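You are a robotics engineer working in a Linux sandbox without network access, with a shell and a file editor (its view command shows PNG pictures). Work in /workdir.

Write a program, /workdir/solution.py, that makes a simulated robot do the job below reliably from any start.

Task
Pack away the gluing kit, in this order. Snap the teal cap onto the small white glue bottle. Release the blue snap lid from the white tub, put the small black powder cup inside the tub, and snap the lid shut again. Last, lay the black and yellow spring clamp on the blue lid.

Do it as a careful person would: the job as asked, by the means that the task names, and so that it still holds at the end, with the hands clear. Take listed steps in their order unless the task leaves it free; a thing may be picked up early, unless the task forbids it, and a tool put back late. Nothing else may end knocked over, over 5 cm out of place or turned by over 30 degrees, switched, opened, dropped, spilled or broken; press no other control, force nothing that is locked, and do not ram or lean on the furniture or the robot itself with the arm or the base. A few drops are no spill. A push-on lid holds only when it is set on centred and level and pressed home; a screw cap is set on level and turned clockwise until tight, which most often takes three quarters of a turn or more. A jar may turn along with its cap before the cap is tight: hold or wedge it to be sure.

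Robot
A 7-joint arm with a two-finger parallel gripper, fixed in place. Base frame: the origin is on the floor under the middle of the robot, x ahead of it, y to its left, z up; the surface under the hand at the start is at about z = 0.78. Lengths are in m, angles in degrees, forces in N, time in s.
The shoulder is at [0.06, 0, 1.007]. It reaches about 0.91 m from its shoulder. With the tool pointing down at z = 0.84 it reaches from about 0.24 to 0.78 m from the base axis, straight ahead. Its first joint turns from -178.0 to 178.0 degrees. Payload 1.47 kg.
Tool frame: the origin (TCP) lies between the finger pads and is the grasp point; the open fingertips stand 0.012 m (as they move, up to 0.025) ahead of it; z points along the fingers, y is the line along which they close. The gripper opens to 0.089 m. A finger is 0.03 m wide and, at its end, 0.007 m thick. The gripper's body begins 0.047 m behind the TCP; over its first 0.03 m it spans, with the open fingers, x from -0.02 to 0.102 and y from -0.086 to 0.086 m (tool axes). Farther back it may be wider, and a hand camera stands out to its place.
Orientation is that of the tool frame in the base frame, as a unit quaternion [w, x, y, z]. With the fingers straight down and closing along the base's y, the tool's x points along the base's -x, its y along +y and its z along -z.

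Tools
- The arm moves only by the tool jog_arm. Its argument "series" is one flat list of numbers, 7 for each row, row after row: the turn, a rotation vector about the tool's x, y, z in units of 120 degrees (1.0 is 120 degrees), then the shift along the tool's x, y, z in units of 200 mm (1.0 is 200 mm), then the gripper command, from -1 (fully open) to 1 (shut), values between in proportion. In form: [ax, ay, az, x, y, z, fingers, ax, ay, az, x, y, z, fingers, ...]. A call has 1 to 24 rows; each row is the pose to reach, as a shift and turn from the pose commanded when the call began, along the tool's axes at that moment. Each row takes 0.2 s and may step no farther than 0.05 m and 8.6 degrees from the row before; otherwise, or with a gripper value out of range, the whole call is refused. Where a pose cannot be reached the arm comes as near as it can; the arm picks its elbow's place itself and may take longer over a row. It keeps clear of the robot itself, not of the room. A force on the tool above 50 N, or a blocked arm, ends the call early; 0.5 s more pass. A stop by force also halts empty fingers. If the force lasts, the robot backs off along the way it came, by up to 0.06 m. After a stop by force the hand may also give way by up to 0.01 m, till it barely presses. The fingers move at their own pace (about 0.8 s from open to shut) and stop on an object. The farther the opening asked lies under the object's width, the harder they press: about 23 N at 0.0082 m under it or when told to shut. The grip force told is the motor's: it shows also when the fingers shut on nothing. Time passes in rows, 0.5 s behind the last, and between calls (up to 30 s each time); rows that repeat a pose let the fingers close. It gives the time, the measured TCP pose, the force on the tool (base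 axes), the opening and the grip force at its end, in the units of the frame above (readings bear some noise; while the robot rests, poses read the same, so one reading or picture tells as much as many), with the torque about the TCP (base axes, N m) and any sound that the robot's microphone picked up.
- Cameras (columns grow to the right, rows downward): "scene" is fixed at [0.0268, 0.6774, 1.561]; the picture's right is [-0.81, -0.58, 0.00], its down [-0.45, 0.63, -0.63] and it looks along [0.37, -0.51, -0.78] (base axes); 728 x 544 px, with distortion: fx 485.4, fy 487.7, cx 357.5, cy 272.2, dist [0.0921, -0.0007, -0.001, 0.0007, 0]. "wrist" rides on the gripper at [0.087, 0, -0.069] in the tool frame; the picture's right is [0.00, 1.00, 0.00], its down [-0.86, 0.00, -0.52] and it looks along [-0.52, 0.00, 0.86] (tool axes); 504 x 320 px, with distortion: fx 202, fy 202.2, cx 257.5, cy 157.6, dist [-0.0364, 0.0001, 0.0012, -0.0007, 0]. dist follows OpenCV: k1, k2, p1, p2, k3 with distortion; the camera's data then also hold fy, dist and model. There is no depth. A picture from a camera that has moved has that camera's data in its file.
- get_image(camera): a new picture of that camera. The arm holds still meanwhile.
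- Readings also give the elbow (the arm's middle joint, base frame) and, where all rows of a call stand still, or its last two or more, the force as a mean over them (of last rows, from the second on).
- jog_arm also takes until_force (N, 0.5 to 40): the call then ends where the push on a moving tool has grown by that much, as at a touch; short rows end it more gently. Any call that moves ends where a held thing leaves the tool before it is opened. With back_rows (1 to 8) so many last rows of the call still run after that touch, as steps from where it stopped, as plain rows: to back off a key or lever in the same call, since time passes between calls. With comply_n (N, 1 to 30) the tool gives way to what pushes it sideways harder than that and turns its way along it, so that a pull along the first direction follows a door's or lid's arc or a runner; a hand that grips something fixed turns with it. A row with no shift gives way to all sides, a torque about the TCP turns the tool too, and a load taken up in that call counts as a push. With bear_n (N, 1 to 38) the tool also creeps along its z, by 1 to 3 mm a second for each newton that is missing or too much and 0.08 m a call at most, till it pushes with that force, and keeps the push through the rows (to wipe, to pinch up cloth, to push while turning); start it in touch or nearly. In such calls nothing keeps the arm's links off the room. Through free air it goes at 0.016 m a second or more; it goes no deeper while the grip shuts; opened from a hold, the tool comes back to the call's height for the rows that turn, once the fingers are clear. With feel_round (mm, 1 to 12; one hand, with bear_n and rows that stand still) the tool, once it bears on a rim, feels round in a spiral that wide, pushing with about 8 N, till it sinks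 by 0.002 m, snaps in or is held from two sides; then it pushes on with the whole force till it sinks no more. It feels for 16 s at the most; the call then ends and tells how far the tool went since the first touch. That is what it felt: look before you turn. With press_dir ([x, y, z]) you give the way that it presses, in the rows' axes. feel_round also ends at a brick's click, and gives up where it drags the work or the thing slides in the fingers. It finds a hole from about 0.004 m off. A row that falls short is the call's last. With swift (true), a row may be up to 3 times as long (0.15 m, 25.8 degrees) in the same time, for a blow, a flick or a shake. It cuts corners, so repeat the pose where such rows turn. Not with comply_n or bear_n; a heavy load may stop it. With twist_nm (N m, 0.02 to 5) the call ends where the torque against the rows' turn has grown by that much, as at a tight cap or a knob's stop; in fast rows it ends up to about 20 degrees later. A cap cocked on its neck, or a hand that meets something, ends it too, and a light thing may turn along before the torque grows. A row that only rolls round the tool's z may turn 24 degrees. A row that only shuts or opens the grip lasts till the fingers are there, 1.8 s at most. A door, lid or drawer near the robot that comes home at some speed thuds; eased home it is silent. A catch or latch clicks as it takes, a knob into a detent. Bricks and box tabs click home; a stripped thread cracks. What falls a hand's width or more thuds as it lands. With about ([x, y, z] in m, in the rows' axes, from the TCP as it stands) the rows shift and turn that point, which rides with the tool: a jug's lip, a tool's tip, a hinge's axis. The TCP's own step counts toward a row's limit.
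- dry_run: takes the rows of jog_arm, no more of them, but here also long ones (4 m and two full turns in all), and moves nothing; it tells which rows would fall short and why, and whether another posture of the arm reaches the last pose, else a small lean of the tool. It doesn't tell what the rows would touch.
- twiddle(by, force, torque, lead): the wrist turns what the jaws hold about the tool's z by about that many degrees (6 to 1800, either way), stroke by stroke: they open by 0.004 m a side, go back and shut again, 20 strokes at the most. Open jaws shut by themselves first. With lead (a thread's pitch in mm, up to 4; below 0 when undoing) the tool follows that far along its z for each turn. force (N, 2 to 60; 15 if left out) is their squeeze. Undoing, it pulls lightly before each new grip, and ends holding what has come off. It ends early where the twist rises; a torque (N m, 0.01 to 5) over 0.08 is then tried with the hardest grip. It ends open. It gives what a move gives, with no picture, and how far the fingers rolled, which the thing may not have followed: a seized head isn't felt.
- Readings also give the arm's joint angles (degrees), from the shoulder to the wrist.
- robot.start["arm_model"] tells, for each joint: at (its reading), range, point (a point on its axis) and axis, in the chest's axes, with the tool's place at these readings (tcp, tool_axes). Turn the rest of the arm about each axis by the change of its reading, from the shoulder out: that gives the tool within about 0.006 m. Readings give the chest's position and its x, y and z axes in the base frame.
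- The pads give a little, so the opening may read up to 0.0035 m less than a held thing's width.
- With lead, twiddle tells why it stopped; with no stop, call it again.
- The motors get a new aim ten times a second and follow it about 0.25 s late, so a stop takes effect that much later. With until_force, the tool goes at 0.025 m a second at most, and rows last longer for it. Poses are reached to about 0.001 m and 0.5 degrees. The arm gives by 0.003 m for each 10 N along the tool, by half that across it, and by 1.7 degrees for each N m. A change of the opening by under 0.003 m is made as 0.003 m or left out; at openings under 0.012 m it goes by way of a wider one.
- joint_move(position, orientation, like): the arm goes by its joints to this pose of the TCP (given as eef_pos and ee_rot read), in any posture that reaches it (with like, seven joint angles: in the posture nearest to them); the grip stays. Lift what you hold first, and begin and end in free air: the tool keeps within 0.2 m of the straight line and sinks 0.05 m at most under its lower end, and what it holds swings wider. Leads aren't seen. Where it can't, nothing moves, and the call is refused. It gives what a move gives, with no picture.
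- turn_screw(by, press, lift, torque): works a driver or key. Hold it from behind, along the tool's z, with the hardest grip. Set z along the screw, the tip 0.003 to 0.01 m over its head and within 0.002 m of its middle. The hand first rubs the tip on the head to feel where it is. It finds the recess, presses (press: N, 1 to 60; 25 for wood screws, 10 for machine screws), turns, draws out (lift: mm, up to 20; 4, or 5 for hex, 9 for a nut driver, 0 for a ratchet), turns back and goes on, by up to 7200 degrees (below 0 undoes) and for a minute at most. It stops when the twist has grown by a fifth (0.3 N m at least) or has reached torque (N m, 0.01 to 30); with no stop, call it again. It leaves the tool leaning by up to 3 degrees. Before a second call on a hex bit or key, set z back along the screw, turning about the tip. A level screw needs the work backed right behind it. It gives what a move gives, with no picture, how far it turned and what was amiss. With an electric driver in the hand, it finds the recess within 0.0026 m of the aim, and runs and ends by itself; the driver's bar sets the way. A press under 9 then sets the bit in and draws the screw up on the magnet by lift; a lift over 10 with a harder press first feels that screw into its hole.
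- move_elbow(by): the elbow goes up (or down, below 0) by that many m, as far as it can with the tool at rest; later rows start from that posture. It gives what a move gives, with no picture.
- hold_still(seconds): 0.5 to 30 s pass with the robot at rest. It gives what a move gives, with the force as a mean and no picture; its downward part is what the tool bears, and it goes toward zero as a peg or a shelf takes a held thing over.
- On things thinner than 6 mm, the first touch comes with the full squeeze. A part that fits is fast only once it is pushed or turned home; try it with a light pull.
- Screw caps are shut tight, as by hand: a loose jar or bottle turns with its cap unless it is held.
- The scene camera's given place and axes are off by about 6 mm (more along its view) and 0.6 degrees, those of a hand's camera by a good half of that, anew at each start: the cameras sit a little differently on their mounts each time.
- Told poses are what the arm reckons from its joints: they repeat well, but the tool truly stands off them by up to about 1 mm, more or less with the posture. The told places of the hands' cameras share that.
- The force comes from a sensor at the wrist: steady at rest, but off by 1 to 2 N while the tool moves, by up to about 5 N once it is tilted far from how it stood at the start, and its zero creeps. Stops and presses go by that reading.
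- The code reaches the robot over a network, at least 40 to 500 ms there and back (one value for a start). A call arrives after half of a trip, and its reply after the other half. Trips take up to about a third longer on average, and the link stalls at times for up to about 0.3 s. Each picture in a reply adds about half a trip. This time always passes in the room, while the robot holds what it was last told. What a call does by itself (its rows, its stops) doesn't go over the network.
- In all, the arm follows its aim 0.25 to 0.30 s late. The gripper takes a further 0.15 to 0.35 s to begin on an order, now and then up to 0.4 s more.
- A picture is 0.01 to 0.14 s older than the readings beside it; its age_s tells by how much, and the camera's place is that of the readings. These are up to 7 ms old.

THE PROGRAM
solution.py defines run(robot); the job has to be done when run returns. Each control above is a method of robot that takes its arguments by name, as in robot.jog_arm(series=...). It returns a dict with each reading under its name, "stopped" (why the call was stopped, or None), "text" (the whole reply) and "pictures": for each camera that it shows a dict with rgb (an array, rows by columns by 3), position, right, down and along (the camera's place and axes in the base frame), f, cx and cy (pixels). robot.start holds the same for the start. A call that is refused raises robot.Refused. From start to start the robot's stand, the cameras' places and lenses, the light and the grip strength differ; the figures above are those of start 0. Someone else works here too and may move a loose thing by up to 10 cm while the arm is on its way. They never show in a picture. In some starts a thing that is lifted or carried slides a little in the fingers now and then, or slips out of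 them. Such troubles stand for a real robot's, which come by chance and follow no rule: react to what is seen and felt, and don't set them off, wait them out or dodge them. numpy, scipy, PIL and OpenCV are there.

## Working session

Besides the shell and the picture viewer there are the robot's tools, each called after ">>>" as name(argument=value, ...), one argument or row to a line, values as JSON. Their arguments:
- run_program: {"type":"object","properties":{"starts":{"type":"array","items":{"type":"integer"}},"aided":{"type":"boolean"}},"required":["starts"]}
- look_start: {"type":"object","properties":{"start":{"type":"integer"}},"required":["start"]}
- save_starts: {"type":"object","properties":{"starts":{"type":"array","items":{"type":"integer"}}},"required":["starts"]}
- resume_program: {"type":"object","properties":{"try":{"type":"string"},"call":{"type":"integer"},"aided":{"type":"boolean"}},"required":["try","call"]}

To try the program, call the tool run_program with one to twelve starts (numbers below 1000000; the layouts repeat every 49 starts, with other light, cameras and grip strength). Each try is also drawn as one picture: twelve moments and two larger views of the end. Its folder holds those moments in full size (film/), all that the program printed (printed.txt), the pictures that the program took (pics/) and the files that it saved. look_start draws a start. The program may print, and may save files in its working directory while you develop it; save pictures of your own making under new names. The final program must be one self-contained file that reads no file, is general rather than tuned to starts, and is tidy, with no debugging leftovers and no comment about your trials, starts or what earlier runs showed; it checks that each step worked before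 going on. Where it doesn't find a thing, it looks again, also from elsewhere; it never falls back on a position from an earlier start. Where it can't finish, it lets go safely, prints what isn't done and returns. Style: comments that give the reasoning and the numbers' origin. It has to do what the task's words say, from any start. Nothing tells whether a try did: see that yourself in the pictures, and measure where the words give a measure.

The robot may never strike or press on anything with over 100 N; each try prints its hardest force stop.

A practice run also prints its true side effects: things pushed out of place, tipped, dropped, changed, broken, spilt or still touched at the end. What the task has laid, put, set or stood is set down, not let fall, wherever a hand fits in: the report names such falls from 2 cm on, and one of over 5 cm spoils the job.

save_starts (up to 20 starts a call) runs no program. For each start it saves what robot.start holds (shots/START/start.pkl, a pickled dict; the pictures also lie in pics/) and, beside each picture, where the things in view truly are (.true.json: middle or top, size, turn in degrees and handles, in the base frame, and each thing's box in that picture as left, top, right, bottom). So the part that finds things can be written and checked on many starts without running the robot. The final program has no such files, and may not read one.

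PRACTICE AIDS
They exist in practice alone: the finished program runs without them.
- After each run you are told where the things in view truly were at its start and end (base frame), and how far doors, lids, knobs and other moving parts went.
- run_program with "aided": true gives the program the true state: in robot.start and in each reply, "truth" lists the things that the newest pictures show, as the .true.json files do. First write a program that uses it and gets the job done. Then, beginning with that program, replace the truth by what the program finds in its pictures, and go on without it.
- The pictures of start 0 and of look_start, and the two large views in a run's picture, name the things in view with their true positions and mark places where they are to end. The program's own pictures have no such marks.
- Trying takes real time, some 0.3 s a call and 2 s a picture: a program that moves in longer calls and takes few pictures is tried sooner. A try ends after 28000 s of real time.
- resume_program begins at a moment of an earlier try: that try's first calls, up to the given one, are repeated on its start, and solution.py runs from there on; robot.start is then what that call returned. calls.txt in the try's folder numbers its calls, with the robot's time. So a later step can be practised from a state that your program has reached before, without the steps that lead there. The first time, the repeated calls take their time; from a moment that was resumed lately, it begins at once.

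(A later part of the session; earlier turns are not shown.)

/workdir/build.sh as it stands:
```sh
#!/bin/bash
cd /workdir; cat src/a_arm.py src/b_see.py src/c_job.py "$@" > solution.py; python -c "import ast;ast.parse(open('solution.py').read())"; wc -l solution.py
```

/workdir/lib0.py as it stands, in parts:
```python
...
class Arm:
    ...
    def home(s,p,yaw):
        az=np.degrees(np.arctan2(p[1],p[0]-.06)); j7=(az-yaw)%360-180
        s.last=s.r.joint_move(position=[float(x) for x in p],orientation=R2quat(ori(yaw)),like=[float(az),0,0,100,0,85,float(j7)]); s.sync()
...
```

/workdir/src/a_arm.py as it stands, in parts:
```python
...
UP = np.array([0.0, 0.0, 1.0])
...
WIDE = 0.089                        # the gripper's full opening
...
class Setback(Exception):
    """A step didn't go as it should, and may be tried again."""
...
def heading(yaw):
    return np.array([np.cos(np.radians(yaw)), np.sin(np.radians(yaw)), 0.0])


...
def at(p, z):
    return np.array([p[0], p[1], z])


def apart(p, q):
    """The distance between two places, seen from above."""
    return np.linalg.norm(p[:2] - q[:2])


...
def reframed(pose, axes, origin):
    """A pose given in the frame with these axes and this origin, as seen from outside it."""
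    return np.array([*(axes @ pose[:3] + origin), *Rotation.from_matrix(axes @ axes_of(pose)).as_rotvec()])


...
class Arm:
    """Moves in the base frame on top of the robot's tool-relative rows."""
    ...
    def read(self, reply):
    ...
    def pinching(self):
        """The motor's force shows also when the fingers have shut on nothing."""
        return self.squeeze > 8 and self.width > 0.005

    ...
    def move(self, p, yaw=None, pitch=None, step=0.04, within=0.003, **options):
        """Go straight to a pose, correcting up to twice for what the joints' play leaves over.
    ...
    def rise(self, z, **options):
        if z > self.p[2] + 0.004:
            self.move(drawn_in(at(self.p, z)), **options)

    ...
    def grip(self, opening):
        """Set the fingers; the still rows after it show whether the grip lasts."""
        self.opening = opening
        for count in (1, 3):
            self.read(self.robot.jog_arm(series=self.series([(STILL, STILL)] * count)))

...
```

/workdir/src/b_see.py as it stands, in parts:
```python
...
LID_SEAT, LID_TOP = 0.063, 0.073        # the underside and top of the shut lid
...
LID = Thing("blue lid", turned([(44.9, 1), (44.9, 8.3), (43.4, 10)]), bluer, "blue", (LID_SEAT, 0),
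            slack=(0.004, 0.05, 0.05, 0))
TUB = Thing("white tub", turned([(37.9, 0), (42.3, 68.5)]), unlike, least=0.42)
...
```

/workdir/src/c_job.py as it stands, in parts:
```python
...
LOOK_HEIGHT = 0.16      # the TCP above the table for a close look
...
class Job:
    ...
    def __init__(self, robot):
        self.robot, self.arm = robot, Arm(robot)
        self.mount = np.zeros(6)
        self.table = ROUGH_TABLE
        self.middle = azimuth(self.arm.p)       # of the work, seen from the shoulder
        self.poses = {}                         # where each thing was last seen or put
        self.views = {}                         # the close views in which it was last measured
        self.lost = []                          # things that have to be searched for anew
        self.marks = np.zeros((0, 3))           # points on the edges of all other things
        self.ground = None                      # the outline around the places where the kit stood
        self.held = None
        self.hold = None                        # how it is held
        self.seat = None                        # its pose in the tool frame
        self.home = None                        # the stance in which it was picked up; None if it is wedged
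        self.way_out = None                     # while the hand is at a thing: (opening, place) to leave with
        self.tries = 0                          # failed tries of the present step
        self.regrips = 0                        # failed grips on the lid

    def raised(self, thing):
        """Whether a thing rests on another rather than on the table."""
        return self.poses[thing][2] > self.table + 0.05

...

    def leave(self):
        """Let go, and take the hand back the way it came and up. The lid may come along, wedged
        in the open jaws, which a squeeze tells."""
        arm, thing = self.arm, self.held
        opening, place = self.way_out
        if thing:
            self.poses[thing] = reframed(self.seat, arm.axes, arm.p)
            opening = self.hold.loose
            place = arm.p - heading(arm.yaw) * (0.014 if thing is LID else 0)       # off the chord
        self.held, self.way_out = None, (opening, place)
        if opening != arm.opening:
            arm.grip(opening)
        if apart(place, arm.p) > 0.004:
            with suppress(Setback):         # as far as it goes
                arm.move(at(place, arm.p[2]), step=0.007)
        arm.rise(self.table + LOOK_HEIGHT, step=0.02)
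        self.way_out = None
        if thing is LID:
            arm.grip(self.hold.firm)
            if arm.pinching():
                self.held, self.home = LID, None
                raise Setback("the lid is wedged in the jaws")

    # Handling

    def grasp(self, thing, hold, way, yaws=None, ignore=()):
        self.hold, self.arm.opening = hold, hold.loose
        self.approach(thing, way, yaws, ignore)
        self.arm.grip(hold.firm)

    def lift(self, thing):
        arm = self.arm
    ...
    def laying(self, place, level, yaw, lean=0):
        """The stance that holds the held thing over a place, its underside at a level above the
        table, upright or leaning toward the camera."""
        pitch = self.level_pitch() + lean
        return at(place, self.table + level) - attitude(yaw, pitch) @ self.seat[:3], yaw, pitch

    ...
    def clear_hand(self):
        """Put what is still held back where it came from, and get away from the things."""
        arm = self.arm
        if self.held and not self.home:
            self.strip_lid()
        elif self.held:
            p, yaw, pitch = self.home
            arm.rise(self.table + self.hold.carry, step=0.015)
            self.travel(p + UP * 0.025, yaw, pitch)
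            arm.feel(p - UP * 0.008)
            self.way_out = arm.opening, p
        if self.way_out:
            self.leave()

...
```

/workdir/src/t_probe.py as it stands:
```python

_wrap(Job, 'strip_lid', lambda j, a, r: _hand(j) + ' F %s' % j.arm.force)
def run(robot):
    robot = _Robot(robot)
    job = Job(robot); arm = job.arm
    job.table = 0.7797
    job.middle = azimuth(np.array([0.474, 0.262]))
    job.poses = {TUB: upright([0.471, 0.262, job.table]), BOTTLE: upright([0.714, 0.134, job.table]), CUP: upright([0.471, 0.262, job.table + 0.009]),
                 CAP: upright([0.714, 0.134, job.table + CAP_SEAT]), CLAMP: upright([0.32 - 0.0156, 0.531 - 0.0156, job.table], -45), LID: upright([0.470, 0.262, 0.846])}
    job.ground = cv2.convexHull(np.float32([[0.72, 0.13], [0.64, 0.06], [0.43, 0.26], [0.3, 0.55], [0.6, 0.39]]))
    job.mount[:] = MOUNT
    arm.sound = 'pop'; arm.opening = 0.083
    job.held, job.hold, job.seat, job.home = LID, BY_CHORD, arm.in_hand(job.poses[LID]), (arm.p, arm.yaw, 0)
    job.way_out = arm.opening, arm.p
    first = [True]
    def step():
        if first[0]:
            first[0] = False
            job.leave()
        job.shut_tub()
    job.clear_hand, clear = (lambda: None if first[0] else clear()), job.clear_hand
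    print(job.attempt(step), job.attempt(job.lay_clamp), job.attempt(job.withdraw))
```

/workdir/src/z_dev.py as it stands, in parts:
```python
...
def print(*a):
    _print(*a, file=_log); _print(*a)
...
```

```bash
cd /workdir && grep -n "mount" runs/078_start108/log.txt; sed -n '/cup_in_tub True/,$p' runs/078_start108/log.txt | cut -c1-260
```

```text
12:  79.2 #42 find_kit table 0.7801 mount [ 3.8  0.2 -1.9] [ 0.27 -0.15  0.18] marks 2336
 307.1 #172 cup_in_tub True
 311.9 #176   search blue lid v43 score 0.88 [0.551 0.17  0.779 0.009 0.01  0.   ] err [ 0.3  0.8 -0.6] tilt 0 0.6s
 321.6 #180   confirm blue lid edged 0.93 seen 1.00 rel 1.00 err [ 0.3  0.8 -1. ] tilt 0
 328.8 #183 approach blue lid err [ 0.3 -0.2 -1. ] tilt 0 | p [0.5672 0.1534 0.0143] yaw 135(118) pitch -0.1 w 0.0889 f 0
 331.7 #185 grip 0.083 -> w 0.0889 f 17.2
 331.7 #186   depth 23.3 true 22.6 rel 0.5
 335.2 #188 check_grip blue lid seat [-23.3  -0.2  15.7] pitch -0.7 err [ 0.5  0.6 -0.9] tilt 1
 341.5 #193 check_grip blue lid seat [-23.3  -0.2  15.7] pitch -0.7 err [-0.3  1.  -1. ] tilt 6
 341.5 #193   confirm white tub edged 0.94 seen 0.52 rel 1.00 err [-0.2  1.   0.1] tilt 0
 350.8 #199 approach white tub err [ 0.8 -0.   0.1] tilt 0 | p [0.493  0.2651 0.0829] yaw 180(148) pitch -0.3 w 0.0889 f 15
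 353.6 #201 touch the blue lid off 2.8 mm
 356.7 #203 grip 0.089 -> w 0.0889 f 0.2
 363.0 #207 grip 0.083 -> w 0.0828 f 0.1
 363.0 #207 leave tle [0.715, 0.134, 0.823] t0 tub [0.474, 0.264, 0.815] t0 cup [0.475, 0.264, 0.806] t2 amp [0.32, 0.531, 0.792] t2 lid [0.47, 0.264, 0.852] t6 cap [0.715, 0.134, 0.86] t0
 367.0 #211   search blue lid v49 score 0.87 [ 0.471  0.265  0.847  0.003 -0.095  0.   ] err [ 0.6  0.7 -0.3] tilt 6 0.6s
 372.9 #215   confirm blue lid edged 0.84 seen 0.80 rel 1.00 err [ 0.6  0.7 -0.5] tilt 6
 374.7 #216 approach blue lid err [ 0.6  0.7 -0.5] tilt 6 | p [0.4704 0.2652 0.1138] yaw 202(170) pitch -0.0 w 0.0000 f 21
 378.6 #218   ! touch Setback('the top of the blue lid is not at the height it should be') p [0.4705 0.2657 0.1023] yaw 202(170) pitch -0.2 w 0.0000 f 20
Setback: the top of the blue lid is not at the height it should be
 380.2 #219 leave tle [0.715, 0.134, 0.823] t0 tub [0.474, 0.265, 0.815] t0 cup [0.476, 0.264, 0.806] t2 amp [0.32, 0.531, 0.792] t2 lid [0.471, 0.264, 0.852] t6 cap [0.715, 0.134, 0.86] t0
 384.1 #223   search blue lid v52 score 0.87 [ 0.472  0.265  0.846  0.005 -0.091  0.   ] err [ 0.6  1.1 -0.6] tilt 6 0.5s
 388.4 #227   search blue lid v54 score 0.87 [ 0.472  0.265  0.847  0.01  -0.098  0.   ] err [ 0.6  1.  -0.1] tilt 6 0.6s
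 395.3 #231   confirm blue lid edged 0.90 seen 1.00 rel 0.99 err [ 0.6  0.9 -0.6] tilt 6
 402.4 #234 approach blue lid err [ 1.6 -0.1 -0.6] tilt 6 | p [0.4929 0.2561 0.0781] yaw 158(127) pitch 0.1 w 0.0889 f 0
 405.4 #236 grip 0.083 -> w 0.0886 f 16.0
 405.4 #237   depth 23.9 true 24.7 rel 1.5
 407.6 #239 check_grip blue lid seat [-23.9  -0.4  12.1] pitch 5.0 err [0.3 0.7 0.2] tilt 6
 412.1 #242 check_grip blue lid seat [-23.9  -0.4  12.1] pitch 5.0 err [ 0.3  1.6 -0.6] tilt 6
 415.2 #244 check_grip blue lid seat [-23.9  -0.4  12.1] pitch 5.0 err [0.1 1.3 0.1] tilt 6
 415.2 #244   search white tub v59 score 0.78 [0.474 0.265 0.78  0.    0.    0.   ] err [0.4 0.3 0.1] tilt 0 0.2s
 422.2 #249 check_grip blue lid seat [-23.9  -0.4  12.1] pitch 5.0 err [-0.8  1.   0.1] tilt 8
 422.2 #249   confirm white tub edged 0.89 seen 0.58 rel 1.00 err [0.3 0.3 0.1] tilt 0
 428.9 #253 approach white tub err [5.3 3.3 0.1] tilt 0 | p [0.4923 0.2729 0.0758] yaw 202(170) pitch 5.0 w 0.0886 f 16
 431.6 #255 touch the blue lid off 0.8 mm
 434.7 #257 grip 0.089 -> w 0.0889 f 0.0
 441.3 #261 grip 0.083 -> w 0.0828 f 0.0
 441.3 #261 leave tle [0.715, 0.134, 0.823] t0 tub [0.469, 0.263, 0.815] t0 cup [0.471, 0.262, 0.806] t2 amp [0.32, 0.531, 0.792] t2 lid [0.469, 0.262, 0.849] t0 cap [0.715, 0.134, 0.86] t0
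 445.0 #265   search blue lid v62 score 0.88 [0.47  0.263 0.844 0.01  0.011 0.   ] err [0.6 0.8 0.3] tilt 0 0.5s
 451.5 #269   confirm blue lid edged 0.93 seen 0.80 rel 1.00 err [0.6 0.9 0.2] tilt 0
 453.3 #270 approach blue lid err [0.6 0.9 0.2] tilt 0 | p [0.4696 0.2631 0.1136] yaw 248(215) pitch -0.3 w 0.0000 f 22
 457.7 #272 touch the top of the blue lid off -0.1 mm
 467.1 #277 SOUND ['heard: snap'] None
 471.7 #279 leave tle [0.715, 0.134, 0.823] t0 tub [0.469, 0.262, 0.815] t0 cup [0.47, 0.261, 0.805] t1 amp [0.32, 0.531, 0.792] t2 lid [0.469, 0.262, 0.848] t0 cap [0.715, 0.134, 0.86] t0
 476.4 #283   search spring clamp v65 score 0.52 [ 0.304  0.516  0.78   0.     0.    -0.787] err [-0.2  0.5  0.1] tilt 2 0.1s
 484.9 #287   confirm spring clamp edged 0.49 seen 1.00 rel 1.00 err [-0.5  1.   0.1] tilt 2
 494.2 #292 approach spring clamp err [-0.5  1.   0.1] tilt 2 | p [0.3179 0.502  0.0259] yaw 315(252) pitch 0.1 w 0.0752 f 0
 497.7 #294 grip 0 -> w 0.0583 f 28.0
 500.2 #296 check_grip spring clamp seat [20.6  0.1 26.4] pitch -0.3 err [-0.4  0.5 -0.3] tilt 1
 506.5 #300 check_grip spring clamp seat [20.6  0.1 26.4] pitch -0.3 err [-5.5 -2.7  0.2] tilt 4
 506.5 #300   confirm blue lid edged 0.84 seen 0.25 rel 1.00 err [0.5 0.7 1.5] tilt 0
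 509.8 #302 approach blue lid err [0.5 0.7 1.5] tilt 0 | p [0.4502 0.2543 0.1131] yaw 202(169) pitch -0.4 w 0.0572 f 24
 514.1 #304 touch the spring clamp off -1.2 mm
 517.1 #306 grip 0.075 -> w 0.0749 f 0.1
 519.0 #307 leave tle [0.715, 0.134, 0.823] t0 tub [0.469, 0.262, 0.815] t0 cup [0.471, 0.261, 0.805] t0 amp [0.484, 0.245, 0.865] t3 lid [0.469, 0.262, 0.848] t0 cap [0.715, 0.134, 0.86] t0
 522.7 #311   search spring clamp v70 score 0.40 [ 0.477  0.266  0.853  0.     0.    -2.731] err [1.8 0.5 0.1] tilt 3 0.1s
The gluing kit is packed away.
 525.0 #312 END cpu 25 pictures 71
```

```bash
cd /workdir && sed -i 's/job.mount\[:\] = MOUNT/job.mount[:] = [0.0038, 0.0002, -0.0019, *np.radians([0.27, -0.15, 0.18])]/; s/job.table = 0.7797/job.table = 0.7801/' src/t_probe.py && ./build.sh src/z_dev.py src/t_probe.py
```

```text
1342 solution.py
```

>>> resume_program(
  try="072_start108",
  call=197,
  aided=true,
)

```text
start 108: the program ran to its end; ended at 697 s after 203 calls; force stops 0; side effects: none; picture: runs/079_start108/film.png
truly, at the start (base frame, m): instant glue bottle middle [0.714, 0.135, 0.823], turned -45.0 degrees; soda tub middle [0.474, 0.262, 0.815], turned -45.0 degrees; small powder cup middle [0.58, 0.368, 0.796], turned -45.0 degrees; spring clamp middle [0.32, 0.531, 0.792], turned -45.0 degrees; tub lid middle [0.474, 0.262, 0.848], turned -45.0 degrees
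truly, at the end (base frame, m): instant glue bottle middle [0.714, 0.134, 0.823], turned -45.0 degrees; soda tub middle [0.484, 0.261, 0.815], turned -47.0 degrees; spring clamp middle [0.495, 0.243, 0.865], turned -146.0 degrees; tub lid middle [0.484, 0.261, 0.848], turned 33.0 degrees; pipe lamp body middle [0.529, 0.543, 0.836], turned -69.0 degrees; glue cap middle [0.714, 0.134, 0.86], turned -22.0 degrees
truly, parts that move: test lamp switch turns from -12 (shut) to 12 (open) degrees: -12 at the start, -12 to -12 on the way, -12 at the end
Setback: the lid is wedged in the jaws
Setback: the held thing slipped out of the fingers
True True True
```

```bash
cd /workdir && d=$(ls -d runs/*_start108 | tail -1); echo $d; cut -c1-250 $d/log.txt; head -30 $d/calls.log
```

```text
runs/079_start108
 353.6 #2 grip 0.089 -> w 0.0900 f 0.1
 360.6 #6 grip 0.083 -> w 0.0900 f 17.0
 360.6 #6   ! leave Setback('the lid is wedged in the jaws') p [0.5037 0.2771 0.1592] yaw 203(171) pitch -0.4 w 0.0900 f 17
Setback: the lid is wedged in the jaws
 364.6 #9 check_grip blue lid seat [-21.1  -0.1  15.2] pitch 4.1 err [ 0.3  1.3 -0.6] tilt 6
 367.6 #11 check_grip blue lid seat [-24.1   0.2  16.9] pitch 3.9 err [ 0.8  0.7 -0.6] tilt 5
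 367.6 #11   search white tub v1 score 0.78 [0.484 0.268 0.78  0.    0.    0.   ] err [-0.2  1.1  0.1] tilt 0 0.2s
 373.3 #15 check_grip blue lid seat [-28.7   0.4  18.2] pitch 4.2 err [ 1.   0.7 -0.1] tilt 2
 373.3 #15   confirm white tub edged 0.73 seen 0.57 rel 1.00 err [-0.2  1.   0.1] tilt 0
 375.2 #16 approach white tub err [-0.2  1.   0.1] tilt 0 | p [0.4944 0.2961 0.1012] yaw 247(213) pitch 4.1 w 0.0864 f 16
 381.6 #19 grip 0.089 -> w 0.0889 f 0.1
 385.8 #20 strip_lid p [0.4964 0.3009 0.0649] yaw 247(213) pitch 4.2 w 0.0889 f 0 F [-0.4  0.2  0.6]
 392.5 #24 grip 0.083 -> w 0.0828 f 0.1
 392.5 #24 leave tle [0.714, 0.134, 0.823] t0 tub [0.483, 0.267, 0.815] t0 amp [0.32, 0.531, 0.792] t2 lid [0.483, 0.267, 0.849] t0 cap [0.714, 0.134, 0.86] t0 cup [0.485, 0.266, 0.806] t2
 396.8 #28   search blue lid v4 score 0.87 [0.484 0.267 0.844 0.007 0.018 0.   ] err [0.9 0.1 0.1] tilt 0 0.7s
 402.0 #32   search blue lid v6 score 0.88 [0.484 0.267 0.844 0.01  0.013 0.   ] err [ 0.8 -0.   0.3] tilt 0 0.7s
 408.6 #36   confirm blue lid edged 0.93 seen 1.00 rel 1.00 err [0.8 0.  0.2] tilt 0
 418.3 #41 approach blue lid err [1.8 0.  0.2] tilt 0 | p [0.5067 0.2623 0.0767] yaw 169(138) pitch 0.3 w 0.0893 f 0
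 421.2 #43 grip 0.083 -> w 0.0893 f 17.3
 421.2 #44   depth 24.5 true 25.2 rel 11.1
 423.1 #45 SOUND ['stopped in row 4: the held thing left the tool; the commanded pose is now the measured one'] stopped in row 4: the held thing left the tool; the commanded pose is now the measured one
Setback: the held thing slipped out of the fingers
 424.8 #46 leave tle [0.714, 0.134, 0.823] t0 tub [0.482, 0.267, 0.815] t0 amp [0.32, 0.531, 0.792] t2 lid [0.427, 0.278, 0.822] t59 cap [0.714, 0.134, 0.86] t0 cup [0.485, 0.266, 0.806] t2
 445.9 #62   search powder cup v15 score 0.49 [0.491 0.272 0.78  0.    0.    0.   ] err [ 8.2  6.4 -9.9] tilt 2 0.3s
 445.9 #62   search blue lid v15 score 0.77 [ 0.432  0.278  0.819 -0.194 -1.005  0.   ] err [ 5.1 -0.5  2.2] tilt 59 1.8s
 461.7 #67   search blue lid v17 score 0.79 [ 0.432  0.277  0.819 -0.197 -1.004  0.   ] err [ 4.7 -0.5  2.5] tilt 59 1.0s
 466.7 #71   search blue lid v19 score 0.78 [ 0.431  0.277  0.819 -0.198 -1.001  0.   ] err [ 4.5 -0.8  1.8] tilt 59 1.0s
 476.4 #75   confirm blue lid edged 0.90 seen 1.00 rel 1.00 err [ 4.5 -0.8  2.1] tilt 59
 483.0 #78 approach blue lid err [5.5 0.2 2.1] tilt 59 | p [0.433  0.2762 0.0631] yaw 349(312) pitch 0.1 w 0.0889 f 0
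 486.0 #80 grip 0.083 -> w 0.0886 f 15.1
 487.8 #82 check_grip blue lid seat [ 1.8  0.7 24.4] pitch -58.3 err [5.6 0.3 2.3] tilt 59
 487.8 #83 dry would fall short: row 9 (row 9: joint 7 at its end (1 is at the shoulder); short by 0.005 m and 85.0 degrees; another posture of the arm reaches the last pose)
 487.8 #85 parking_stance (array([0.56824607, 0.36423407, 0.85781706]), np.float64(303.5), np.float64(0.0))
 506.4 #92 bear_down p [0.5891 0.3331 0.0399] yaw 304(271) pitch -0.2 w 0.0875 f 16 F [-0.7 -0.1  0.6] lid {'centre': [0.582, 0.344, 0.8], 'yaw': -34.0, 'tilt': 20}
 510.0 #94 grip 0.089 -> w 0.0889 f 0.1
 514.8 #97 grip 0 -> w 0.0000 f 22.4
 518.4 #99 grip 0.089 -> w 0.0889 f 0.0
 522.3 #101 leave tle [0.714, 0.134, 0.823] t0 tub [0.482, 0.267, 0.815] t0 amp [0.32, 0.531, 0.792] t2 lid [0.583, 0.342, 0.785] t0 cap [0.714, 0.134, 0.86] t0 cup [0.484, 0.266, 0.806] t2
 528.0 #105   search blue lid v24 score 0.89 [0.584 0.343 0.779 0.007 0.018 0.   ] err [ 0.5  1.1 -0.6] tilt 0 0.7s
 538.2 #109   confirm blue lid edged 0.73 seen 0.80 rel 0.89 err [ 0.5  1.2 -0.7] tilt 0
 540.1 #110 approach blue lid err [ 0.5  1.2 -0.7] tilt 0 | p [0.5837 0.3434 0.0491] yaw 281(248) pitch 0.2 w 0.0000 f 21
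 544.2 #112 feel True at 0.0095
 546.6 #113 leave tle [0.714, 0.134, 0.823] t0 tub [0.482, 0.267, 0.815] t0 amp [0.32, 0.531, 0.792] t2 lid [0.584, 0.342, 0.785] t0 cap [0.714, 0.134, 0.86] t0 cup [0.484, 0.266, 0.805] t1
 551.9 #117   search blue lid v27 score 0.89 [ 0.584  0.343  0.78  -0.003  0.016  0.   ] err [-0.2  1.2 -0.5] tilt 0 0.7s
 563.0 #123   confirm blue lid edged 0.90 seen 1.00 rel 1.00 err [-0.2  1.2 -0.7] tilt 0
 571.5 #127 approach blue lid err [ 0.8  2.2 -0.7] tilt 0 | p [0.6028 0.3557 0.0149] yaw 214(181) pitch -0.0 w 0.0886 f 0
 575.0 #129 grip 0.083 -> w 0.0886 f 16.7
 575.0 #130   depth 24.1 true 24.7 rel 1.4
 578.0 #132 check_grip blue lid seat [-24.1   0.3  16. ] pitch -0.4 err [ 0.3  0.9 -0.8] tilt 0
 582.5 #135 check_grip blue lid seat [-24.1   0.3  16. ] pitch -0.4 err [-0.   1.2 -1.1] tilt 0
 585.6 #137 check_grip blue lid seat [-24.1   0.3  16. ] pitch -0.4 err [ 1.2  0.5 -0.8] tilt 0
 585.6 #137   search white tub v32 score 0.79 [0.482 0.267 0.78  0.    0.    0.   ] err [-0.5  0.3  0.1] tilt 0 0.3s
 592.5 #141 check_grip blue lid seat [-24.1   0.3  16. ] pitch -0.4 err [-0.3  0.5  0.2] tilt 8
 592.5 #141   confirm white tub edged 0.72 seen 0.51 rel 1.00 err [-0.4  0.2  0.1] tilt 0
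 600.4 #146 approach white tub err [-1.4  6.2  0.1] tilt 0 | p [0.4775 0.2855 0.0819] yaw 281(247) pitch -0.3 w 0.0886 f 16
 603.5 #148 touch the blue lid off -0.5 mm
 606.6 #150 grip 0.089 -> w 0.0889 f 0.0
 613.1 #154 grip 0.083 -> w 0.0828 f 0.1
 613.1 #154 leave tle [0.714, 0.134, 0.823] t0 tub [0.483, 0.261, 0.815] t0 amp [0.32, 0.531, 0.792] t2 lid [0.483, 0.261, 0.849] t0 cap [0.714, 0.134, 0.86] t0 cup [0.485, 0.26, 0.805] t0
 618.2 #158   search blue lid v35 score 0.88 [0.483 0.261 0.844 0.013 0.013 0.   ] err [0.3 0.4 0.3] tilt 0 0.7s
 627.0 #163   confirm blue lid edged 0.86 seen 0.80 rel 1.00 err [0.3 0.6 0.1] tilt 0
 629.0 #164 approach blue lid err [0.3 0.6 0.1] tilt 0 | p [0.4836 0.2616 0.1136] yaw 281(249) pitch 0.1 w 0.0000 f 23
 633.4 #166 touch the top of the blue lid off 0.2 mm
 642.7 #171 SOUND ['heard: snap'] None
 647.2 #173 leave tle [0.714, 0.134, 0.823] t0 tub [0.484, 0.261, 0.815] t0 amp [0.32, 0.531, 0.792] t2 lid [0.484, 0.261, 0.848] t0 cap [0.714, 0.134, 0.86] t0 cup [0.485, 0.26, 0.805] t0
 651.8 #177   search spring clamp v38 score 0.53 [ 0.304  0.516  0.78   0.     0.    -0.787] err [-0.2  0.7  0.1] tilt 2 0.1s
 660.4 #181   confirm spring clamp edged 0.47 seen 1.00 rel 1.00 err [-0.5  1.1  0.1] tilt 2
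 665.9 #183 approach spring clamp err [-0.5  1.1  0.1] tilt 2 | p [0.3177 0.5019 0.0265] yaw 315(252) pitch 0.4 w 0.0752 f 0
 670.0 #185 grip 0 -> w 0.0583 f 27.6
 672.4 #187 check_grip spring clamp seat [20.3  0.5 26.8] pitch 0.4 err [-0.8  1.6 -0.1] tilt 1
 678.5 #191 check_grip spring clamp seat [20.3  0.5 26.8] pitch 0.4 err [0.9 0.5 0.1] tilt 2
 678.5 #191   confirm blue lid edged 0.87 seen 0.25 rel 1.00 err [-0.7  0.5  1.2] tilt 0
 681.8 #193 approach blue lid err [-0.7  0.5  1.2] tilt 0 | p [0.4667 0.251  0.1145] yaw 213(182) pitch 0.5 w 0.0583 f 28
 686.2 #195 touch the spring clamp off -0.0 mm
 689.1 #197 grip 0.075 -> w 0.0752 f 0.0
 691.0 #198 leave tle [0.714, 0.134, 0.823] t0 tub [0.484, 0.261, 0.815] t0 amp [0.495, 0.243, 0.865] t3 lid [0.484, 0.261, 0.848] t0 cap [0.714, 0.134, 0.86] t0 cup [0.485, 0.26, 0.805] t0
 694.6 #202   search spring clamp v43 score 0.47 [0.485 0.262 0.853 0.    0.    3.712] err [2.5 1.1 0.1] tilt 3 0.1s
True True True
#1 352.1 jog_arm 1 {} [0.4915, 0.2717, 0.863] F [-0.4, 0.1, 0.3] w 0.09 
#2 353.6 jog_arm 3 {} [0.4915, 0.2717, 0.863] F [-0.4, 0.1, 0.3] w 0.09 
#3 355.2 jog_arm 4 {} [0.5044, 0.2768, 0.8635] F [-0.6, -0.1, 0.2] w 0.09 
#4 357.1 jog_arm 5 {} [0.5036, 0.2771, 0.9395] F [-0.5, 0.2, 0.3] w 0.09 
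#5 359.1 jog_arm 1 {} [0.5037, 0.2771, 0.9393] F [-0.5, 0.1, 0.5] w 0.09 
#6 360.6 jog_arm 3 {} [0.5037, 0.2771, 0.9393] F [-0.3, 0.2, 0.5] w 0.09 
#7 362.5 jog_arm 5 {} [0.5135, 0.1943, 0.94] F [-0.3, 0.0, 0.3] w 0.09 
#8 364.6 jog_arm 4 {'until_force': 6} [0.5141, 0.1945, 0.9146] F [-0.2, 0.2, 0.5] w 0.09 
#9 364.6 get_image 0 {} None F None w None 
#10 367.6 jog_arm 8 {} [0.428, 0.3297, 0.9164] F [-0.5, -0.4, 0.3] w 0.0886 
#11 367.6 get_image 0 {} None F None w None 
#12 367.6 dry_run 2 {} None F None w None 
#13 370.8 jog_arm 6 {} [0.4942, 0.2913, 0.916] F [-0.3, -0.1, 0.2] w 0.0864 
#14 373.3 jog_arm 5 {'until_force': 6} [0.493, 0.2914, 0.8802] F [-0.2, 0.0, 0.6] w 0.0864 
#15 373.3 get_image 0 {} None F None w None 
#16 375.2 jog_arm 2 {} [0.4944, 0.2961, 0.8813] F [-0.1, -0.1, 0.2] w 0.0864 
#17 378.5 jog_arm 12 {'until_force': 2.5} [0.495, 0.2959, 0.8608] F [-0.2, 0.2, 2.3] w 0.0864 
#18 380.1 jog_arm 1 {} [0.4949, 0.2957, 0.8608] F [0.0, -0.3, 0.4] w 0.0889 
#19 381.6 jog_arm 3 {} [0.495, 0.2957, 0.8608] F [-0.4, -0.2, 0.3] w 0.0889 
#20 385.8 jog_arm 17 {} [0.4964, 0.3009, 0.845] F [-0.4, 0.2, 0.6] w 0.0889 
#21 387.5 jog_arm 4 {} [0.502, 0.3138, 0.8456] F [0.0, -0.3, 0.4] w 0.0889 
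#22 389.6 jog_arm 6 {} [0.5017, 0.3139, 0.9401] F [0.0, -0.1, 0.0] w 0.0889 
#23 391.0 jog_arm 1 {} [0.5018, 0.3139, 0.94] F [-0.2, -0.2, 0.2] w 0.0828 
#24 392.5 jog_arm 3 {} [0.5018, 0.3139, 0.94] F [0.0, 0.0, 0.3] w 0.0828 
#25 394.6 jog_arm 6 {} [0.4294, 0.2851, 0.9397] F [-0.3, 0.2, 0.4] w 0.0828 
#26 394.6 get_image 0 {} None F None w None 
#27 396.8 jog_arm 4 {} [0.4735, 0.2173, 0.9403] F [-0.5, -0.1, 0.3] w 0.0828 
#28 396.8 get_image 0 {} None F None w None 
#29 399.8 jog_arm 2 {} [0.4716, 0.2128, 0.9401] F [-0.5, -0.1, 0.4] w 0.0889 
#30 399.8 get_image 0 {} None F None w None 
```

```bash
cd /workdir && cp src/t_probe.py src/t_resume108.py && cat > src/t_probe.py <<'EOF'

def run(robot):
    arm = Arm(robot)
    def show(tag):
        r = robot.get_image(camera='wrist')
        T = {t['name']: t for t in r['truth']}
        lid = T.get('tub lid'); tub = T.get('soda tub')
        print(tag, 'p', np.round(arm.p, 4), 'w', arm.width, 'sq', arm.squeeze, 'F', arm.force,
              'lid', lid and (lid['centre'], lid['tilt'], lid['yaw']), 'dist', lid and round(apart(np.array(lid['centre']), arm.p) * 1e3, 1), 'tub', tub and (tub['centre'], tub['tilt']))
    arm.grip(WIDE); show('open')
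    for k in range(4):
        arm.grip(0); show('shut')
        arm.grip(WIDE); show('open')
        if arm.width < 0.0891: return
    arm.move(arm.p - UP * 0.015 - heading(arm.yaw) * 0.005, step=0.001, within=0.01); show('diag')
    arm.move(arm.p - heading(arm.yaw) * 0.014, step=0.007); show('back')
    arm.rise(0.94, step=0.02); show('up')
EOF
./build.sh src/t_probe.py
```

```text
1247 solution.py
```

>>> resume_program(
  try="072_start108",
  call=197,
  aided=true,
)

```text
start 108: the program ran to its end; ended at 392 s after 33 calls; force stops 0; side effects: none; picture: runs/080_start108/film.png
truly, at the start (base frame, m): instant glue bottle middle [0.714, 0.135, 0.823], turned -45.0 degrees; soda tub middle [0.474, 0.262, 0.815], turned -45.0 degrees; small powder cup middle [0.58, 0.368, 0.796], turned -45.0 degrees; spring clamp middle [0.32, 0.531, 0.792], turned -45.0 degrees; tub lid middle [0.474, 0.262, 0.848], turned -45.0 degrees
truly, at the end (base frame, m): instant glue bottle middle [0.714, 0.134, 0.823], turned -45.0 degrees; soda tub middle [0.474, 0.263, 0.815], turned -47.0 degrees; spring clamp middle [0.32, 0.531, 0.792], turned -45.0 degrees; tub lid middle [0.474, 0.263, 0.849], turned -3.0 degrees; glue cap middle [0.714, 0.134, 0.86], turned -22.0 degrees; pipe lamp body middle [0.529, 0.543, 0.836], turned -69.0 degrees; teaspoon middle [0.81, 0.223, 0.787], turned 37.0 degrees; eraser middle [0.919, 0.34, 0.786], turned 25.0 degrees
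open p [0.4915 0.2717 0.863 ] w 0.09 sq 0.1 F [-0.4  0.1  0.3] lid ([0.472, 0.262, 0.853], 6, -2.0) dist 21.8 tub ([0.471, 0.263, 0.815], 0)
shut p [0.4914 0.2717 0.863 ] w 0.09 sq 27.3 F [-0.8  0.1  0.4] lid ([0.472, 0.262, 0.853], 6, -2.0) dist 21.7 tub ([0.471, 0.263, 0.815], 0)
open p [0.4914 0.2717 0.8629] w 0.09 sq 0.4 F [-0.4 -0.1  0.5] lid ([0.471, 0.262, 0.853], 6, -2.0) dist 22.6 tub ([0.471, 0.263, 0.815], 0)
shut p [0.4914 0.2717 0.863 ] w 0.09 sq 26.8 F [-0.4 -0.1  0.8] lid ([0.472, 0.262, 0.853], 6, -2.0) dist 21.7 tub ([0.471, 0.263, 0.815], 0)
open p [0.4914 0.2717 0.863 ] w 0.09 sq 0.2 F [-0.5 -0.1  0.2] lid ([0.471, 0.262, 0.853], 6, -2.0) dist 22.6 tub ([0.471, 0.263, 0.815], 0)
shut p [0.4914 0.2717 0.8631] w 0.09 sq 26.3 F [-0.6  0.   1. ] lid ([0.471, 0.262, 0.853], 6, -2.0) dist 22.6 tub ([0.471, 0.263, 0.815], 0)
open p [0.4914 0.2717 0.8631] w 0.09 sq 0.5 F [-0.6  0.3  0.4] lid ([0.471, 0.262, 0.853], 6, -2.0) dist 22.6 tub ([0.471, 0.263, 0.815], 0)
shut p [0.4914 0.2717 0.8632] w 0.09 sq 27.4 F [-0.6  0.1  0.8] lid ([0.471, 0.262, 0.853], 6, -2.0) dist 22.6 tub ([0.471, 0.263, 0.815], 0)
open p [0.4914 0.2717 0.8632] w 0.09 sq 0.3 F [-0.5  0.   0.5] lid ([0.471, 0.262, 0.853], 7, -2.0) dist 22.6 tub ([0.471, 0.263, 0.815], 0)
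diag p [0.4963 0.2729 0.8488] w 0.0889 sq 0.1 F [-0.4 -0.1  0.5] lid ([0.474, 0.263, 0.849], 0, -3.0) dist 24.4 tub ([0.474, 0.263, 0.815], 0)
back p [0.5088 0.2788 0.8478] w 0.0889 sq 0.0 F [-0.6 -0.2  0.4] lid ([0.474, 0.263, 0.849], 0, -3.0) dist 38.2 tub ([0.474, 0.263, 0.815], 0)
up p [0.5087 0.2781 0.9411] w 0.0889 sq 0.1 F [-0.3 -0.3  0. ] lid ([0.474, 0.263, 0.849], 0, -3.0) dist 37.8 tub ([0.474, 0.263, 0.815], 0)
```

```bash
cd /workdir && cp src_bak_072/c_job.py src/c_job.py && python - <<'EOF'
p='src/c_job.py'; s=open(p).read()
s=s.replace('''        self.home = None                        # the stance in which it was picked up
''','''        self.home = None                        # the stance in which it is put back after a setback
''')
old=s[s.index('    def leave(self):'):s.index('    # Handling')]
new='''    def leave(self):
        """Let go, and take the hand back the way it came and up."""
        arm, thing = self.arm, self.held
        opening, place = self.way_out
        if thing:
            self.poses[thing] = reframed(self.seat, arm.axes, arm.p)
            opening = self.hold.loose
            place = arm.p - heading(arm.yaw) * (0.014 if thing is LID else 0)       # off the chord
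        self.held, self.way_out = None, (opening, place)
        if opening != arm.opening:
            arm.grip(opening)
        if thing is LID and arm.width > WIDE + 0.0002 and self.raised(LID):
            # It is wedged in the open jaws. Pads that slide down it as they back off press it on the
            # rim with up to 7 N, and at 3 to 1 the tub neither slides nor tips.
            arm.move(arm.p - UP * 0.015 - heading(arm.yaw) * 0.005, step=0.001, within=0.01, until_force=12)
        if apart(place, arm.p) > 0.004:
            with suppress(Setback):         # as far as it goes
                arm.move(at(place, arm.p[2]), step=0.007)
        arm.rise(self.table + LOOK_HEIGHT, step=0.02)
        self.way_out = None
        if thing is LID:
            arm.grip(self.hold.firm)
            if arm.pinching():              # only on the tub is there room to slide the pads off it
                self.held, self.home = LID, self.laying(self.poses[TUB], LID_SEAT + 0.004, arm.yaw)
                raise Setback("the lid has come along, wedged in the jaws")

'''
s=s.replace(old,new)
s=s.replace('''"""Put what is still held back where it came from, and get away from the things."""''','''"""Put back what is still held, and get away from the things."""''')
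open(p,'w').write(s)
EOF
sed -i "/_wrap(Job, 'strip_lid'/d" src/t_resume108.py && ./build.sh src/z_dev.py src/t_resume108.py
```

```text
1332 solution.py
```

>>> resume_program(
  try="072_start108",
  call=197,
  aided=true,
)

```text
start 108: the program ran to its end; ended at 616 s after 152 calls; force stops 0; side effects: none; picture: runs/081_start108/film.png
truly, at the start (base frame, m): instant glue bottle middle [0.714, 0.135, 0.823], turned -45.0 degrees; soda tub middle [0.474, 0.262, 0.815], turned -45.0 degrees; small powder cup middle [0.58, 0.368, 0.796], turned -45.0 degrees; spring clamp middle [0.32, 0.531, 0.792], turned -45.0 degrees; tub lid middle [0.474, 0.262, 0.848], turned -45.0 degrees
truly, at the end (base frame, m): instant glue bottle middle [0.714, 0.134, 0.823], turned -45.0 degrees; soda tub middle [0.486, 0.259, 0.815], turned -46.0 degrees; spring clamp middle [0.5, 0.24, 0.865], turned -146.0 degrees; tub lid middle [0.486, 0.259, 0.848], turned -124.0 degrees; pipe lamp body middle [0.529, 0.543, 0.836], turned -69.0 degrees; glue cap middle [0.714, 0.134, 0.86], turned -22.0 degrees
Setback: the lid has come along, wedged in the jaws
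Setback: the lid doesn't sit deep enough in the jaws
True True True
```

```bash
cd /workdir && d=$(ls -d runs/*_start108 | tail -1); echo $d; cut -c1-250 $d/log.txt | head -14; head -10 $d/calls.log
# second test: the wedge goes unnoticed at first, so the backstop has to deal with it
cp src/t_resume108.py src/t_resume108b.py
python - <<'EOF'
p='/workdir/src/t_resume108b.py'; s=open(p).read()
s=s.replace("""            job.leave()
""","""            job.raised = lambda thing: False
            try: job.leave()
            finally: del job.raised
""")
open(p,'w').write(s)
EOF
./build.sh src/z_dev.py src/t_resume108b.py
```

```text
runs/081_start108
 353.6 #2 grip 0.089 -> w 0.0900 f 0.1
 363.6 #7 grip 0.083 -> w 0.0893 f 17.9
 363.6 #7   ! leave Setback('the lid has come along, wedged in the jaws') p [0.504  0.2754 0.1601] yaw 202(171) pitch -0.5 w 0.0893 f 18
Setback: the lid has come along, wedged in the jaws
 375.2 #13 grip 0.089 -> w 0.0893 f 0.1
 385.9 #18 grip 0.083 -> w 0.0828 f 0.1
 385.9 #18 leave tle [0.714, 0.134, 0.823] t0 tub [0.484, 0.267, 0.815] t0 amp [0.32, 0.531, 0.792] t2 lid [0.473, 0.262, 0.852] t9 cap [0.714, 0.134, 0.86] t0
 389.8 #22   search blue lid v1 score 0.87 [ 0.474  0.263  0.847  0.066 -0.125  0.   ] err [0.7 1.4 0.2] tilt 9 0.7s
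 394.8 #26   search blue lid v3 score 0.86 [ 0.474  0.263  0.847  0.061 -0.123  0.   ] err [0.7 1.1 0.1] tilt 9 0.6s
 406.0 #31   confirm blue lid edged 0.86 seen 1.00 rel 1.00 err [0.4 1.1 0.4] tilt 9
 414.6 #35 approach blue lid err [-2.6 -0.9  0.4] tilt 8 | p [0.4528 0.2531 0.0792] yaw 386(353) pitch -0.2 w 0.0889 f 0
 417.5 #37 grip 0.083 -> w 0.0886 f 15.5
 417.5 #38   depth 26.7 true 25.5 rel 5.7
Setback: the lid doesn't sit deep enough in the jaws
#1 352.1 jog_arm 1 {} [0.4915, 0.2717, 0.863] F [-0.4, 0.1, 0.3] w 0.09 
#2 353.6 jog_arm 3 {} [0.4915, 0.2717, 0.863] F [-0.4, 0.1, 0.3] w 0.09 
#3 357.1 jog_arm 17 {'until_force': 12} [0.4946, 0.2732, 0.8558] F [-0.5, -0.1, 0.8] w 0.0893 stopped in row 14: the force on the tool changed by as much 
#4 358.6 jog_arm 3 {} [0.5036, 0.2761, 0.8555] F [-0.6, -0.1, 0.6] w 0.0893 
#5 360.7 jog_arm 6 {} [0.5039, 0.2753, 0.9403] F [-0.4, 0.0, 0.2] w 0.0893 
#6 362.1 jog_arm 1 {} [0.504, 0.2754, 0.9402] F [-0.5, 0.1, 0.4] w 0.0893 
#7 363.6 jog_arm 3 {} [0.504, 0.2754, 0.9402] F [-0.2, 0.0, 0.1] w 0.0893 
#8 364.8 jog_arm 2 {} [0.4923, 0.2722, 0.9399] F [-0.3, -0.2, 0.6] w 0.0893 
#9 367.9 jog_arm 7 {'until_force': 6} [0.4923, 0.2719, 0.8892] F [-0.3, 0.1, 0.6] w 0.0893 
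#10 370.7 jog_arm 10 {'until_force': 2.5} [0.493, 0.2717, 0.8601] F [-0.5, -0.5, 1.1] w 0.0893 stopped in row 10: the force on the tool changed by as much 
1334 solution.py
```

>>> resume_program(
  try="072_start108",
  call=197,
  aided=true,
)

```text
start 108: the program ran to its end; ended at 592 s after 136 calls; force stops 0; side effects: none; picture: runs/082_start108/film.png
truly, at the start (base frame, m): instant glue bottle middle [0.714, 0.135, 0.823], turned -45.0 degrees; soda tub middle [0.474, 0.262, 0.815], turned -45.0 degrees; small powder cup middle [0.58, 0.368, 0.796], turned -45.0 degrees; spring clamp middle [0.32, 0.531, 0.792], turned -45.0 degrees; tub lid middle [0.474, 0.262, 0.848], turned -45.0 degrees
truly, at the end (base frame, m): instant glue bottle middle [0.714, 0.134, 0.823], turned -45.0 degrees; soda tub middle [0.487, 0.277, 0.815], turned -43.0 degrees; spring clamp middle [0.496, 0.256, 0.865], turned -157.0 degrees; tub lid middle [0.487, 0.277, 0.848], turned 43.0 degrees; glue cap middle [0.714, 0.134, 0.86], turned -22.0 degrees; pipe lamp body middle [0.529, 0.543, 0.836], turned -69.0 degrees; teaspoon middle [0.81, 0.223, 0.787], turned 37.0 degrees
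Setback: the lid has come along, wedged in the jaws
Setback: the lid has come along, wedged in the jaws
True True True
```

```bash
cd /workdir && d=$(ls -d runs/*_start108 | tail -1); echo $d; cut -c1-250 $d/log.txt | head -44; head -22 $d/calls.log
```

```text
runs/082_start108
 353.6 #2 grip 0.089 -> w 0.0900 f 0.1
 360.6 #6 grip 0.083 -> w 0.0900 f 17.0
 360.6 #6   ! leave Setback('the lid has come along, wedged in the jaws') p [0.5037 0.2771 0.1592] yaw 203(171) pitch -0.4 w 0.0900 f 17
Setback: the lid has come along, wedged in the jaws
 371.8 #12 grip 0.089 -> w 0.0900 f 0.4
 381.3 #17 grip 0.083 -> w 0.0896 f 17.1
 381.3 #17   ! leave Setback('the lid has come along, wedged in the jaws') p [0.5056 0.2779 0.16  ] yaw 202(170) pitch -1.4 w 0.0896 f 17
Setback: the lid has come along, wedged in the jaws
 392.8 #23 grip 0.089 -> w 0.0896 f 0.3
 403.5 #28 grip 0.083 -> w 0.0828 f 0.1
 403.5 #28 leave tle [0.714, 0.134, 0.823] t0 tub [0.486, 0.27, 0.815] t0 amp [0.32, 0.531, 0.792] t2 lid [0.476, 0.264, 0.852] t8 cap [0.714, 0.134, 0.86] t0
 424.5 #44   search white tub v6 score 0.63 [0.48  0.268 0.78  0.    0.    0.   ] err [-5.8 -1.8  0.1] tilt 0 0.2s
 424.5 #44   search powder cup v6 score 0.30 [0.358 0.143 0.78  0.    0.    0.   ]  0.2s
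 437.6 #49   search blue lid v8 score 0.87 [ 0.476  0.265  0.847  0.072 -0.108  0.   ] err [ 0.5  1.4 -0.2] tilt 8 0.6s
 442.3 #53   search blue lid v10 score 0.86 [ 0.477  0.266  0.847  0.076 -0.115  0.   ] err [ 0.7  1.6 -0.1] tilt 8 0.6s
 453.4 #58   confirm blue lid edged 0.86 seen 1.00 rel 1.00 err [0.5 1.5 0. ] tilt 8
 460.4 #61 approach blue lid err [-1.5  0.5  0. ] tilt 8 | p [0.4596 0.2498 0.0785] yaw 42(10) pitch -0.0 w 0.0889 f 0
 463.6 #63 grip 0.083 -> w 0.0889 f 14.3
 463.6 #64   depth 24.8 true 23.9 rel 2.7
 465.8 #66 check_grip blue lid seat [-24.8  -0.2  11.9] pitch -8.7 err [ 0.   1.3 -0.3] tilt 8
 474.7 #70 check_grip blue lid seat [-24.8  -0.2  11.9] pitch -8.7 err [-1.   0.6  0.2] tilt 8
 477.7 #72 check_grip blue lid seat [-24.8  -0.2  11.9] pitch -8.7 err [-0.8  1.3 -0.1] tilt 8
 477.7 #72   search white tub v15 score 0.78 [0.487 0.271 0.78  0.    0.    0.   ] err [0.5 0.4 0.1] tilt 0 0.2s
 485.9 #76 check_grip blue lid seat [-24.8  -0.2  11.9] pitch -8.7 err [-0.5  0.9 -0.9] tilt 8
 485.9 #76   confirm white tub edged 0.89 seen 0.42 rel 1.00 err [0.5 0.5 0.1] tilt 0
 492.6 #80 approach white tub err [-0.5 -3.5  0.1] tilt 0 | p [0.4861 0.2538 0.082 ] yaw 90(59) pitch -8.5 w 0.0889 f 16
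 495.5 #82 touch the blue lid off 0.8 mm
 498.6 #84 grip 0.089 -> w 0.0889 f 0.0
 504.9 #88 grip 0.083 -> w 0.0828 f 0.0
 504.9 #88 leave tle [0.714, 0.134, 0.823] t0 tub [0.487, 0.276, 0.815] t0 amp [0.32, 0.531, 0.792] t2 lid [0.487, 0.276, 0.849] t0 cap [0.714, 0.134, 0.86] t0 cup [0.487, 0.271, 0.806] t2
 511.3 #92   search blue lid v18 score 0.87 [0.487 0.277 0.844 0.013 0.022 0.   ] err [0.1 0.8 0.1] tilt 0 0.6s
 518.9 #96   confirm blue lid edged 0.93 seen 0.80 rel 1.00 err [0.1 0.8 0.4] tilt 0
 520.7 #97 approach blue lid err [0.1 0.8 0.4] tilt 0 | p [0.4876 0.2767 0.1139] yaw 135(102) pitch 0.4 w 0.0000 f 22
 525.1 #99 touch the top of the blue lid off 0.2 mm
 534.5 #104 SOUND ['heard: snap'] None
 539.0 #106 leave tle [0.714, 0.134, 0.823] t0 tub [0.487, 0.277, 0.815] t0 amp [0.32, 0.531, 0.792] t2 lid [0.487, 0.277, 0.848] t0 cap [0.714, 0.134, 0.86] t0 cup [0.487, 0.271, 0.806] t2
 545.1 #110   search spring clamp v21 score 0.52 [ 0.304  0.516  0.78   0.     0.    -0.786] err [-0.3  0.4  0.1] tilt 2 0.1s
 553.7 #114   confirm spring clamp edged 0.47 seen 1.00 rel 1.00 err [-0.4  0.8  0.1] tilt 2
 559.2 #116 approach spring clamp err [-0.4  0.8  0.1] tilt 2 | p [0.3181 0.502  0.0261] yaw 315(252) pitch -0.0 w 0.0745 f 0
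 562.9 #118 grip 0 -> w 0.0583 f 27.4
 565.4 #120 check_grip spring clamp seat [19.7  0.1 26.2] pitch 0.3 err [-0.3  0.8 -0.5] tilt 2
 571.8 #124 check_grip spring clamp seat [19.7  0.1 26.2] pitch 0.3 err [-0.2  0.5 -0.1] tilt 2
 571.8 #124   confirm blue lid edged 0.90 seen 0.26 rel 1.00 err [ 0.2 -0.2  1. ] tilt 0
 575.1 #126 approach blue lid err [ 0.2 -0.2  1. ] tilt 0 | p [0.4687 0.2693 0.1136] yaw 203(169) pitch 0.4 w 0.0583 f 27
#1 352.1 jog_arm 1 {} [0.4915, 0.2717, 0.863] F [-0.4, 0.1, 0.3] w 0.09 
#2 353.6 jog_arm 3 {} [0.4915, 0.2717, 0.863] F [-0.4, 0.1, 0.3] w 0.09 
#3 355.2 jog_arm 4 {} [0.5044, 0.2768, 0.8635] F [-0.6, -0.1, 0.2] w 0.09 
#4 357.1 jog_arm 5 {} [0.5036, 0.2771, 0.9395] F [-0.5, 0.2, 0.3] w 0.09 
#5 359.1 jog_arm 1 {} [0.5037, 0.2771, 0.9393] F [-0.5, 0.1, 0.5] w 0.09 
#6 360.6 jog_arm 3 {} [0.5037, 0.2771, 0.9393] F [-0.3, 0.2, 0.5] w 0.09 
#7 361.9 jog_arm 2 {} [0.4929, 0.272, 0.9398] F [-0.4, -0.4, 0.5] w 0.09 
#8 365.0 jog_arm 7 {'until_force': 6} [0.4926, 0.2711, 0.8889] F [-0.5, -0.1, 0.7] w 0.09 
#9 367.5 jog_arm 10 {'until_force': 2.5} [0.4929, 0.2724, 0.8656] F [-0.6, -0.2, 1.0] w 0.09 stopped in row 9: the force on the tool changed by as much a
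#10 368.8 jog_arm 4 {'until_force': 3.0} [0.4932, 0.2721, 0.8656] F [-0.2, -0.1, 0.3] w 0.09 stopped in row 2: the force on the tool changed by as much a
#11 370.4 jog_arm 1 {} [0.493, 0.2722, 0.8657] F [-0.4, 0.2, 0.4] w 0.09 
#12 371.8 jog_arm 3 {} [0.493, 0.2722, 0.8657] F [-0.5, 0.0, 0.5] w 0.09 
#13 374.4 jog_arm 17 {'until_force': 12} [0.4965, 0.2722, 0.8644] F [-0.8, 0.3, 0.4] w 0.0896 stopped in row 9: the force on the tool changed by as much a
#14 375.9 jog_arm 3 {} [0.5055, 0.2785, 0.8647] F [-0.7, 0.1, 0.0] w 0.0896 
#15 377.8 jog_arm 5 {} [0.5055, 0.2781, 0.9404] F [-0.5, 0.1, 0.5] w 0.0896 
#16 379.8 jog_arm 1 {} [0.5056, 0.278, 0.9401] F [-0.7, 0.0, 0.0] w 0.0896 
#17 381.3 jog_arm 3 {} [0.5056, 0.2779, 0.9401] F [-0.4, -0.1, 0.0] w 0.0896 
#18 382.6 jog_arm 2 {} [0.4931, 0.2713, 0.9397] F [-0.5, 0.0, 0.3] w 0.0896 
#19 385.7 jog_arm 7 {'until_force': 6} [0.4923, 0.2715, 0.8889] F [-0.4, 0.1, 0.3] w 0.0896 
#20 388.4 jog_arm 10 {'until_force': 2.5} [0.4925, 0.2721, 0.8643] F [-0.8, 0.1, 1.2] w 0.0896 stopped in row 9: the force on the tool changed by as much a
#21 389.7 jog_arm 4 {'until_force': 3.0} [0.4929, 0.2717, 0.8641] F [-0.3, -0.2, 0.7] w 0.0896 stopped in row 2: the force on the tool changed by as much a
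#22 391.3 jog_arm 1 {} [0.4928, 0.2719, 0.8642] F [-0.4, 0.0, 0.5] w 0.0896 
```

```bash
cd /workdir && python - <<'EOF'
p='src/c_job.py'; s=open(p).read()
old=s[s.index("            # It is wedged in the open jaws."):s.index("        if apart(place, arm.p) > 0.004:")]
new='''            # It is wedged in the open jaws. Pads that slide down it as they back off hold it on the rim:
            # at 3 to 1 the tub neither slides nor tips, and the lid bears 35 N when it is pressed home.
            arm.move(arm.p - UP * 0.015 - heading(arm.yaw) * 0.005, step=0.001, within=0.01, until_force=30)
'''
s=s.replace(old,new); open(p,'w').write(s)
EOF
./build.sh src/z_dev.py src/t_resume108.py
```

```text
1332 solution.py
```

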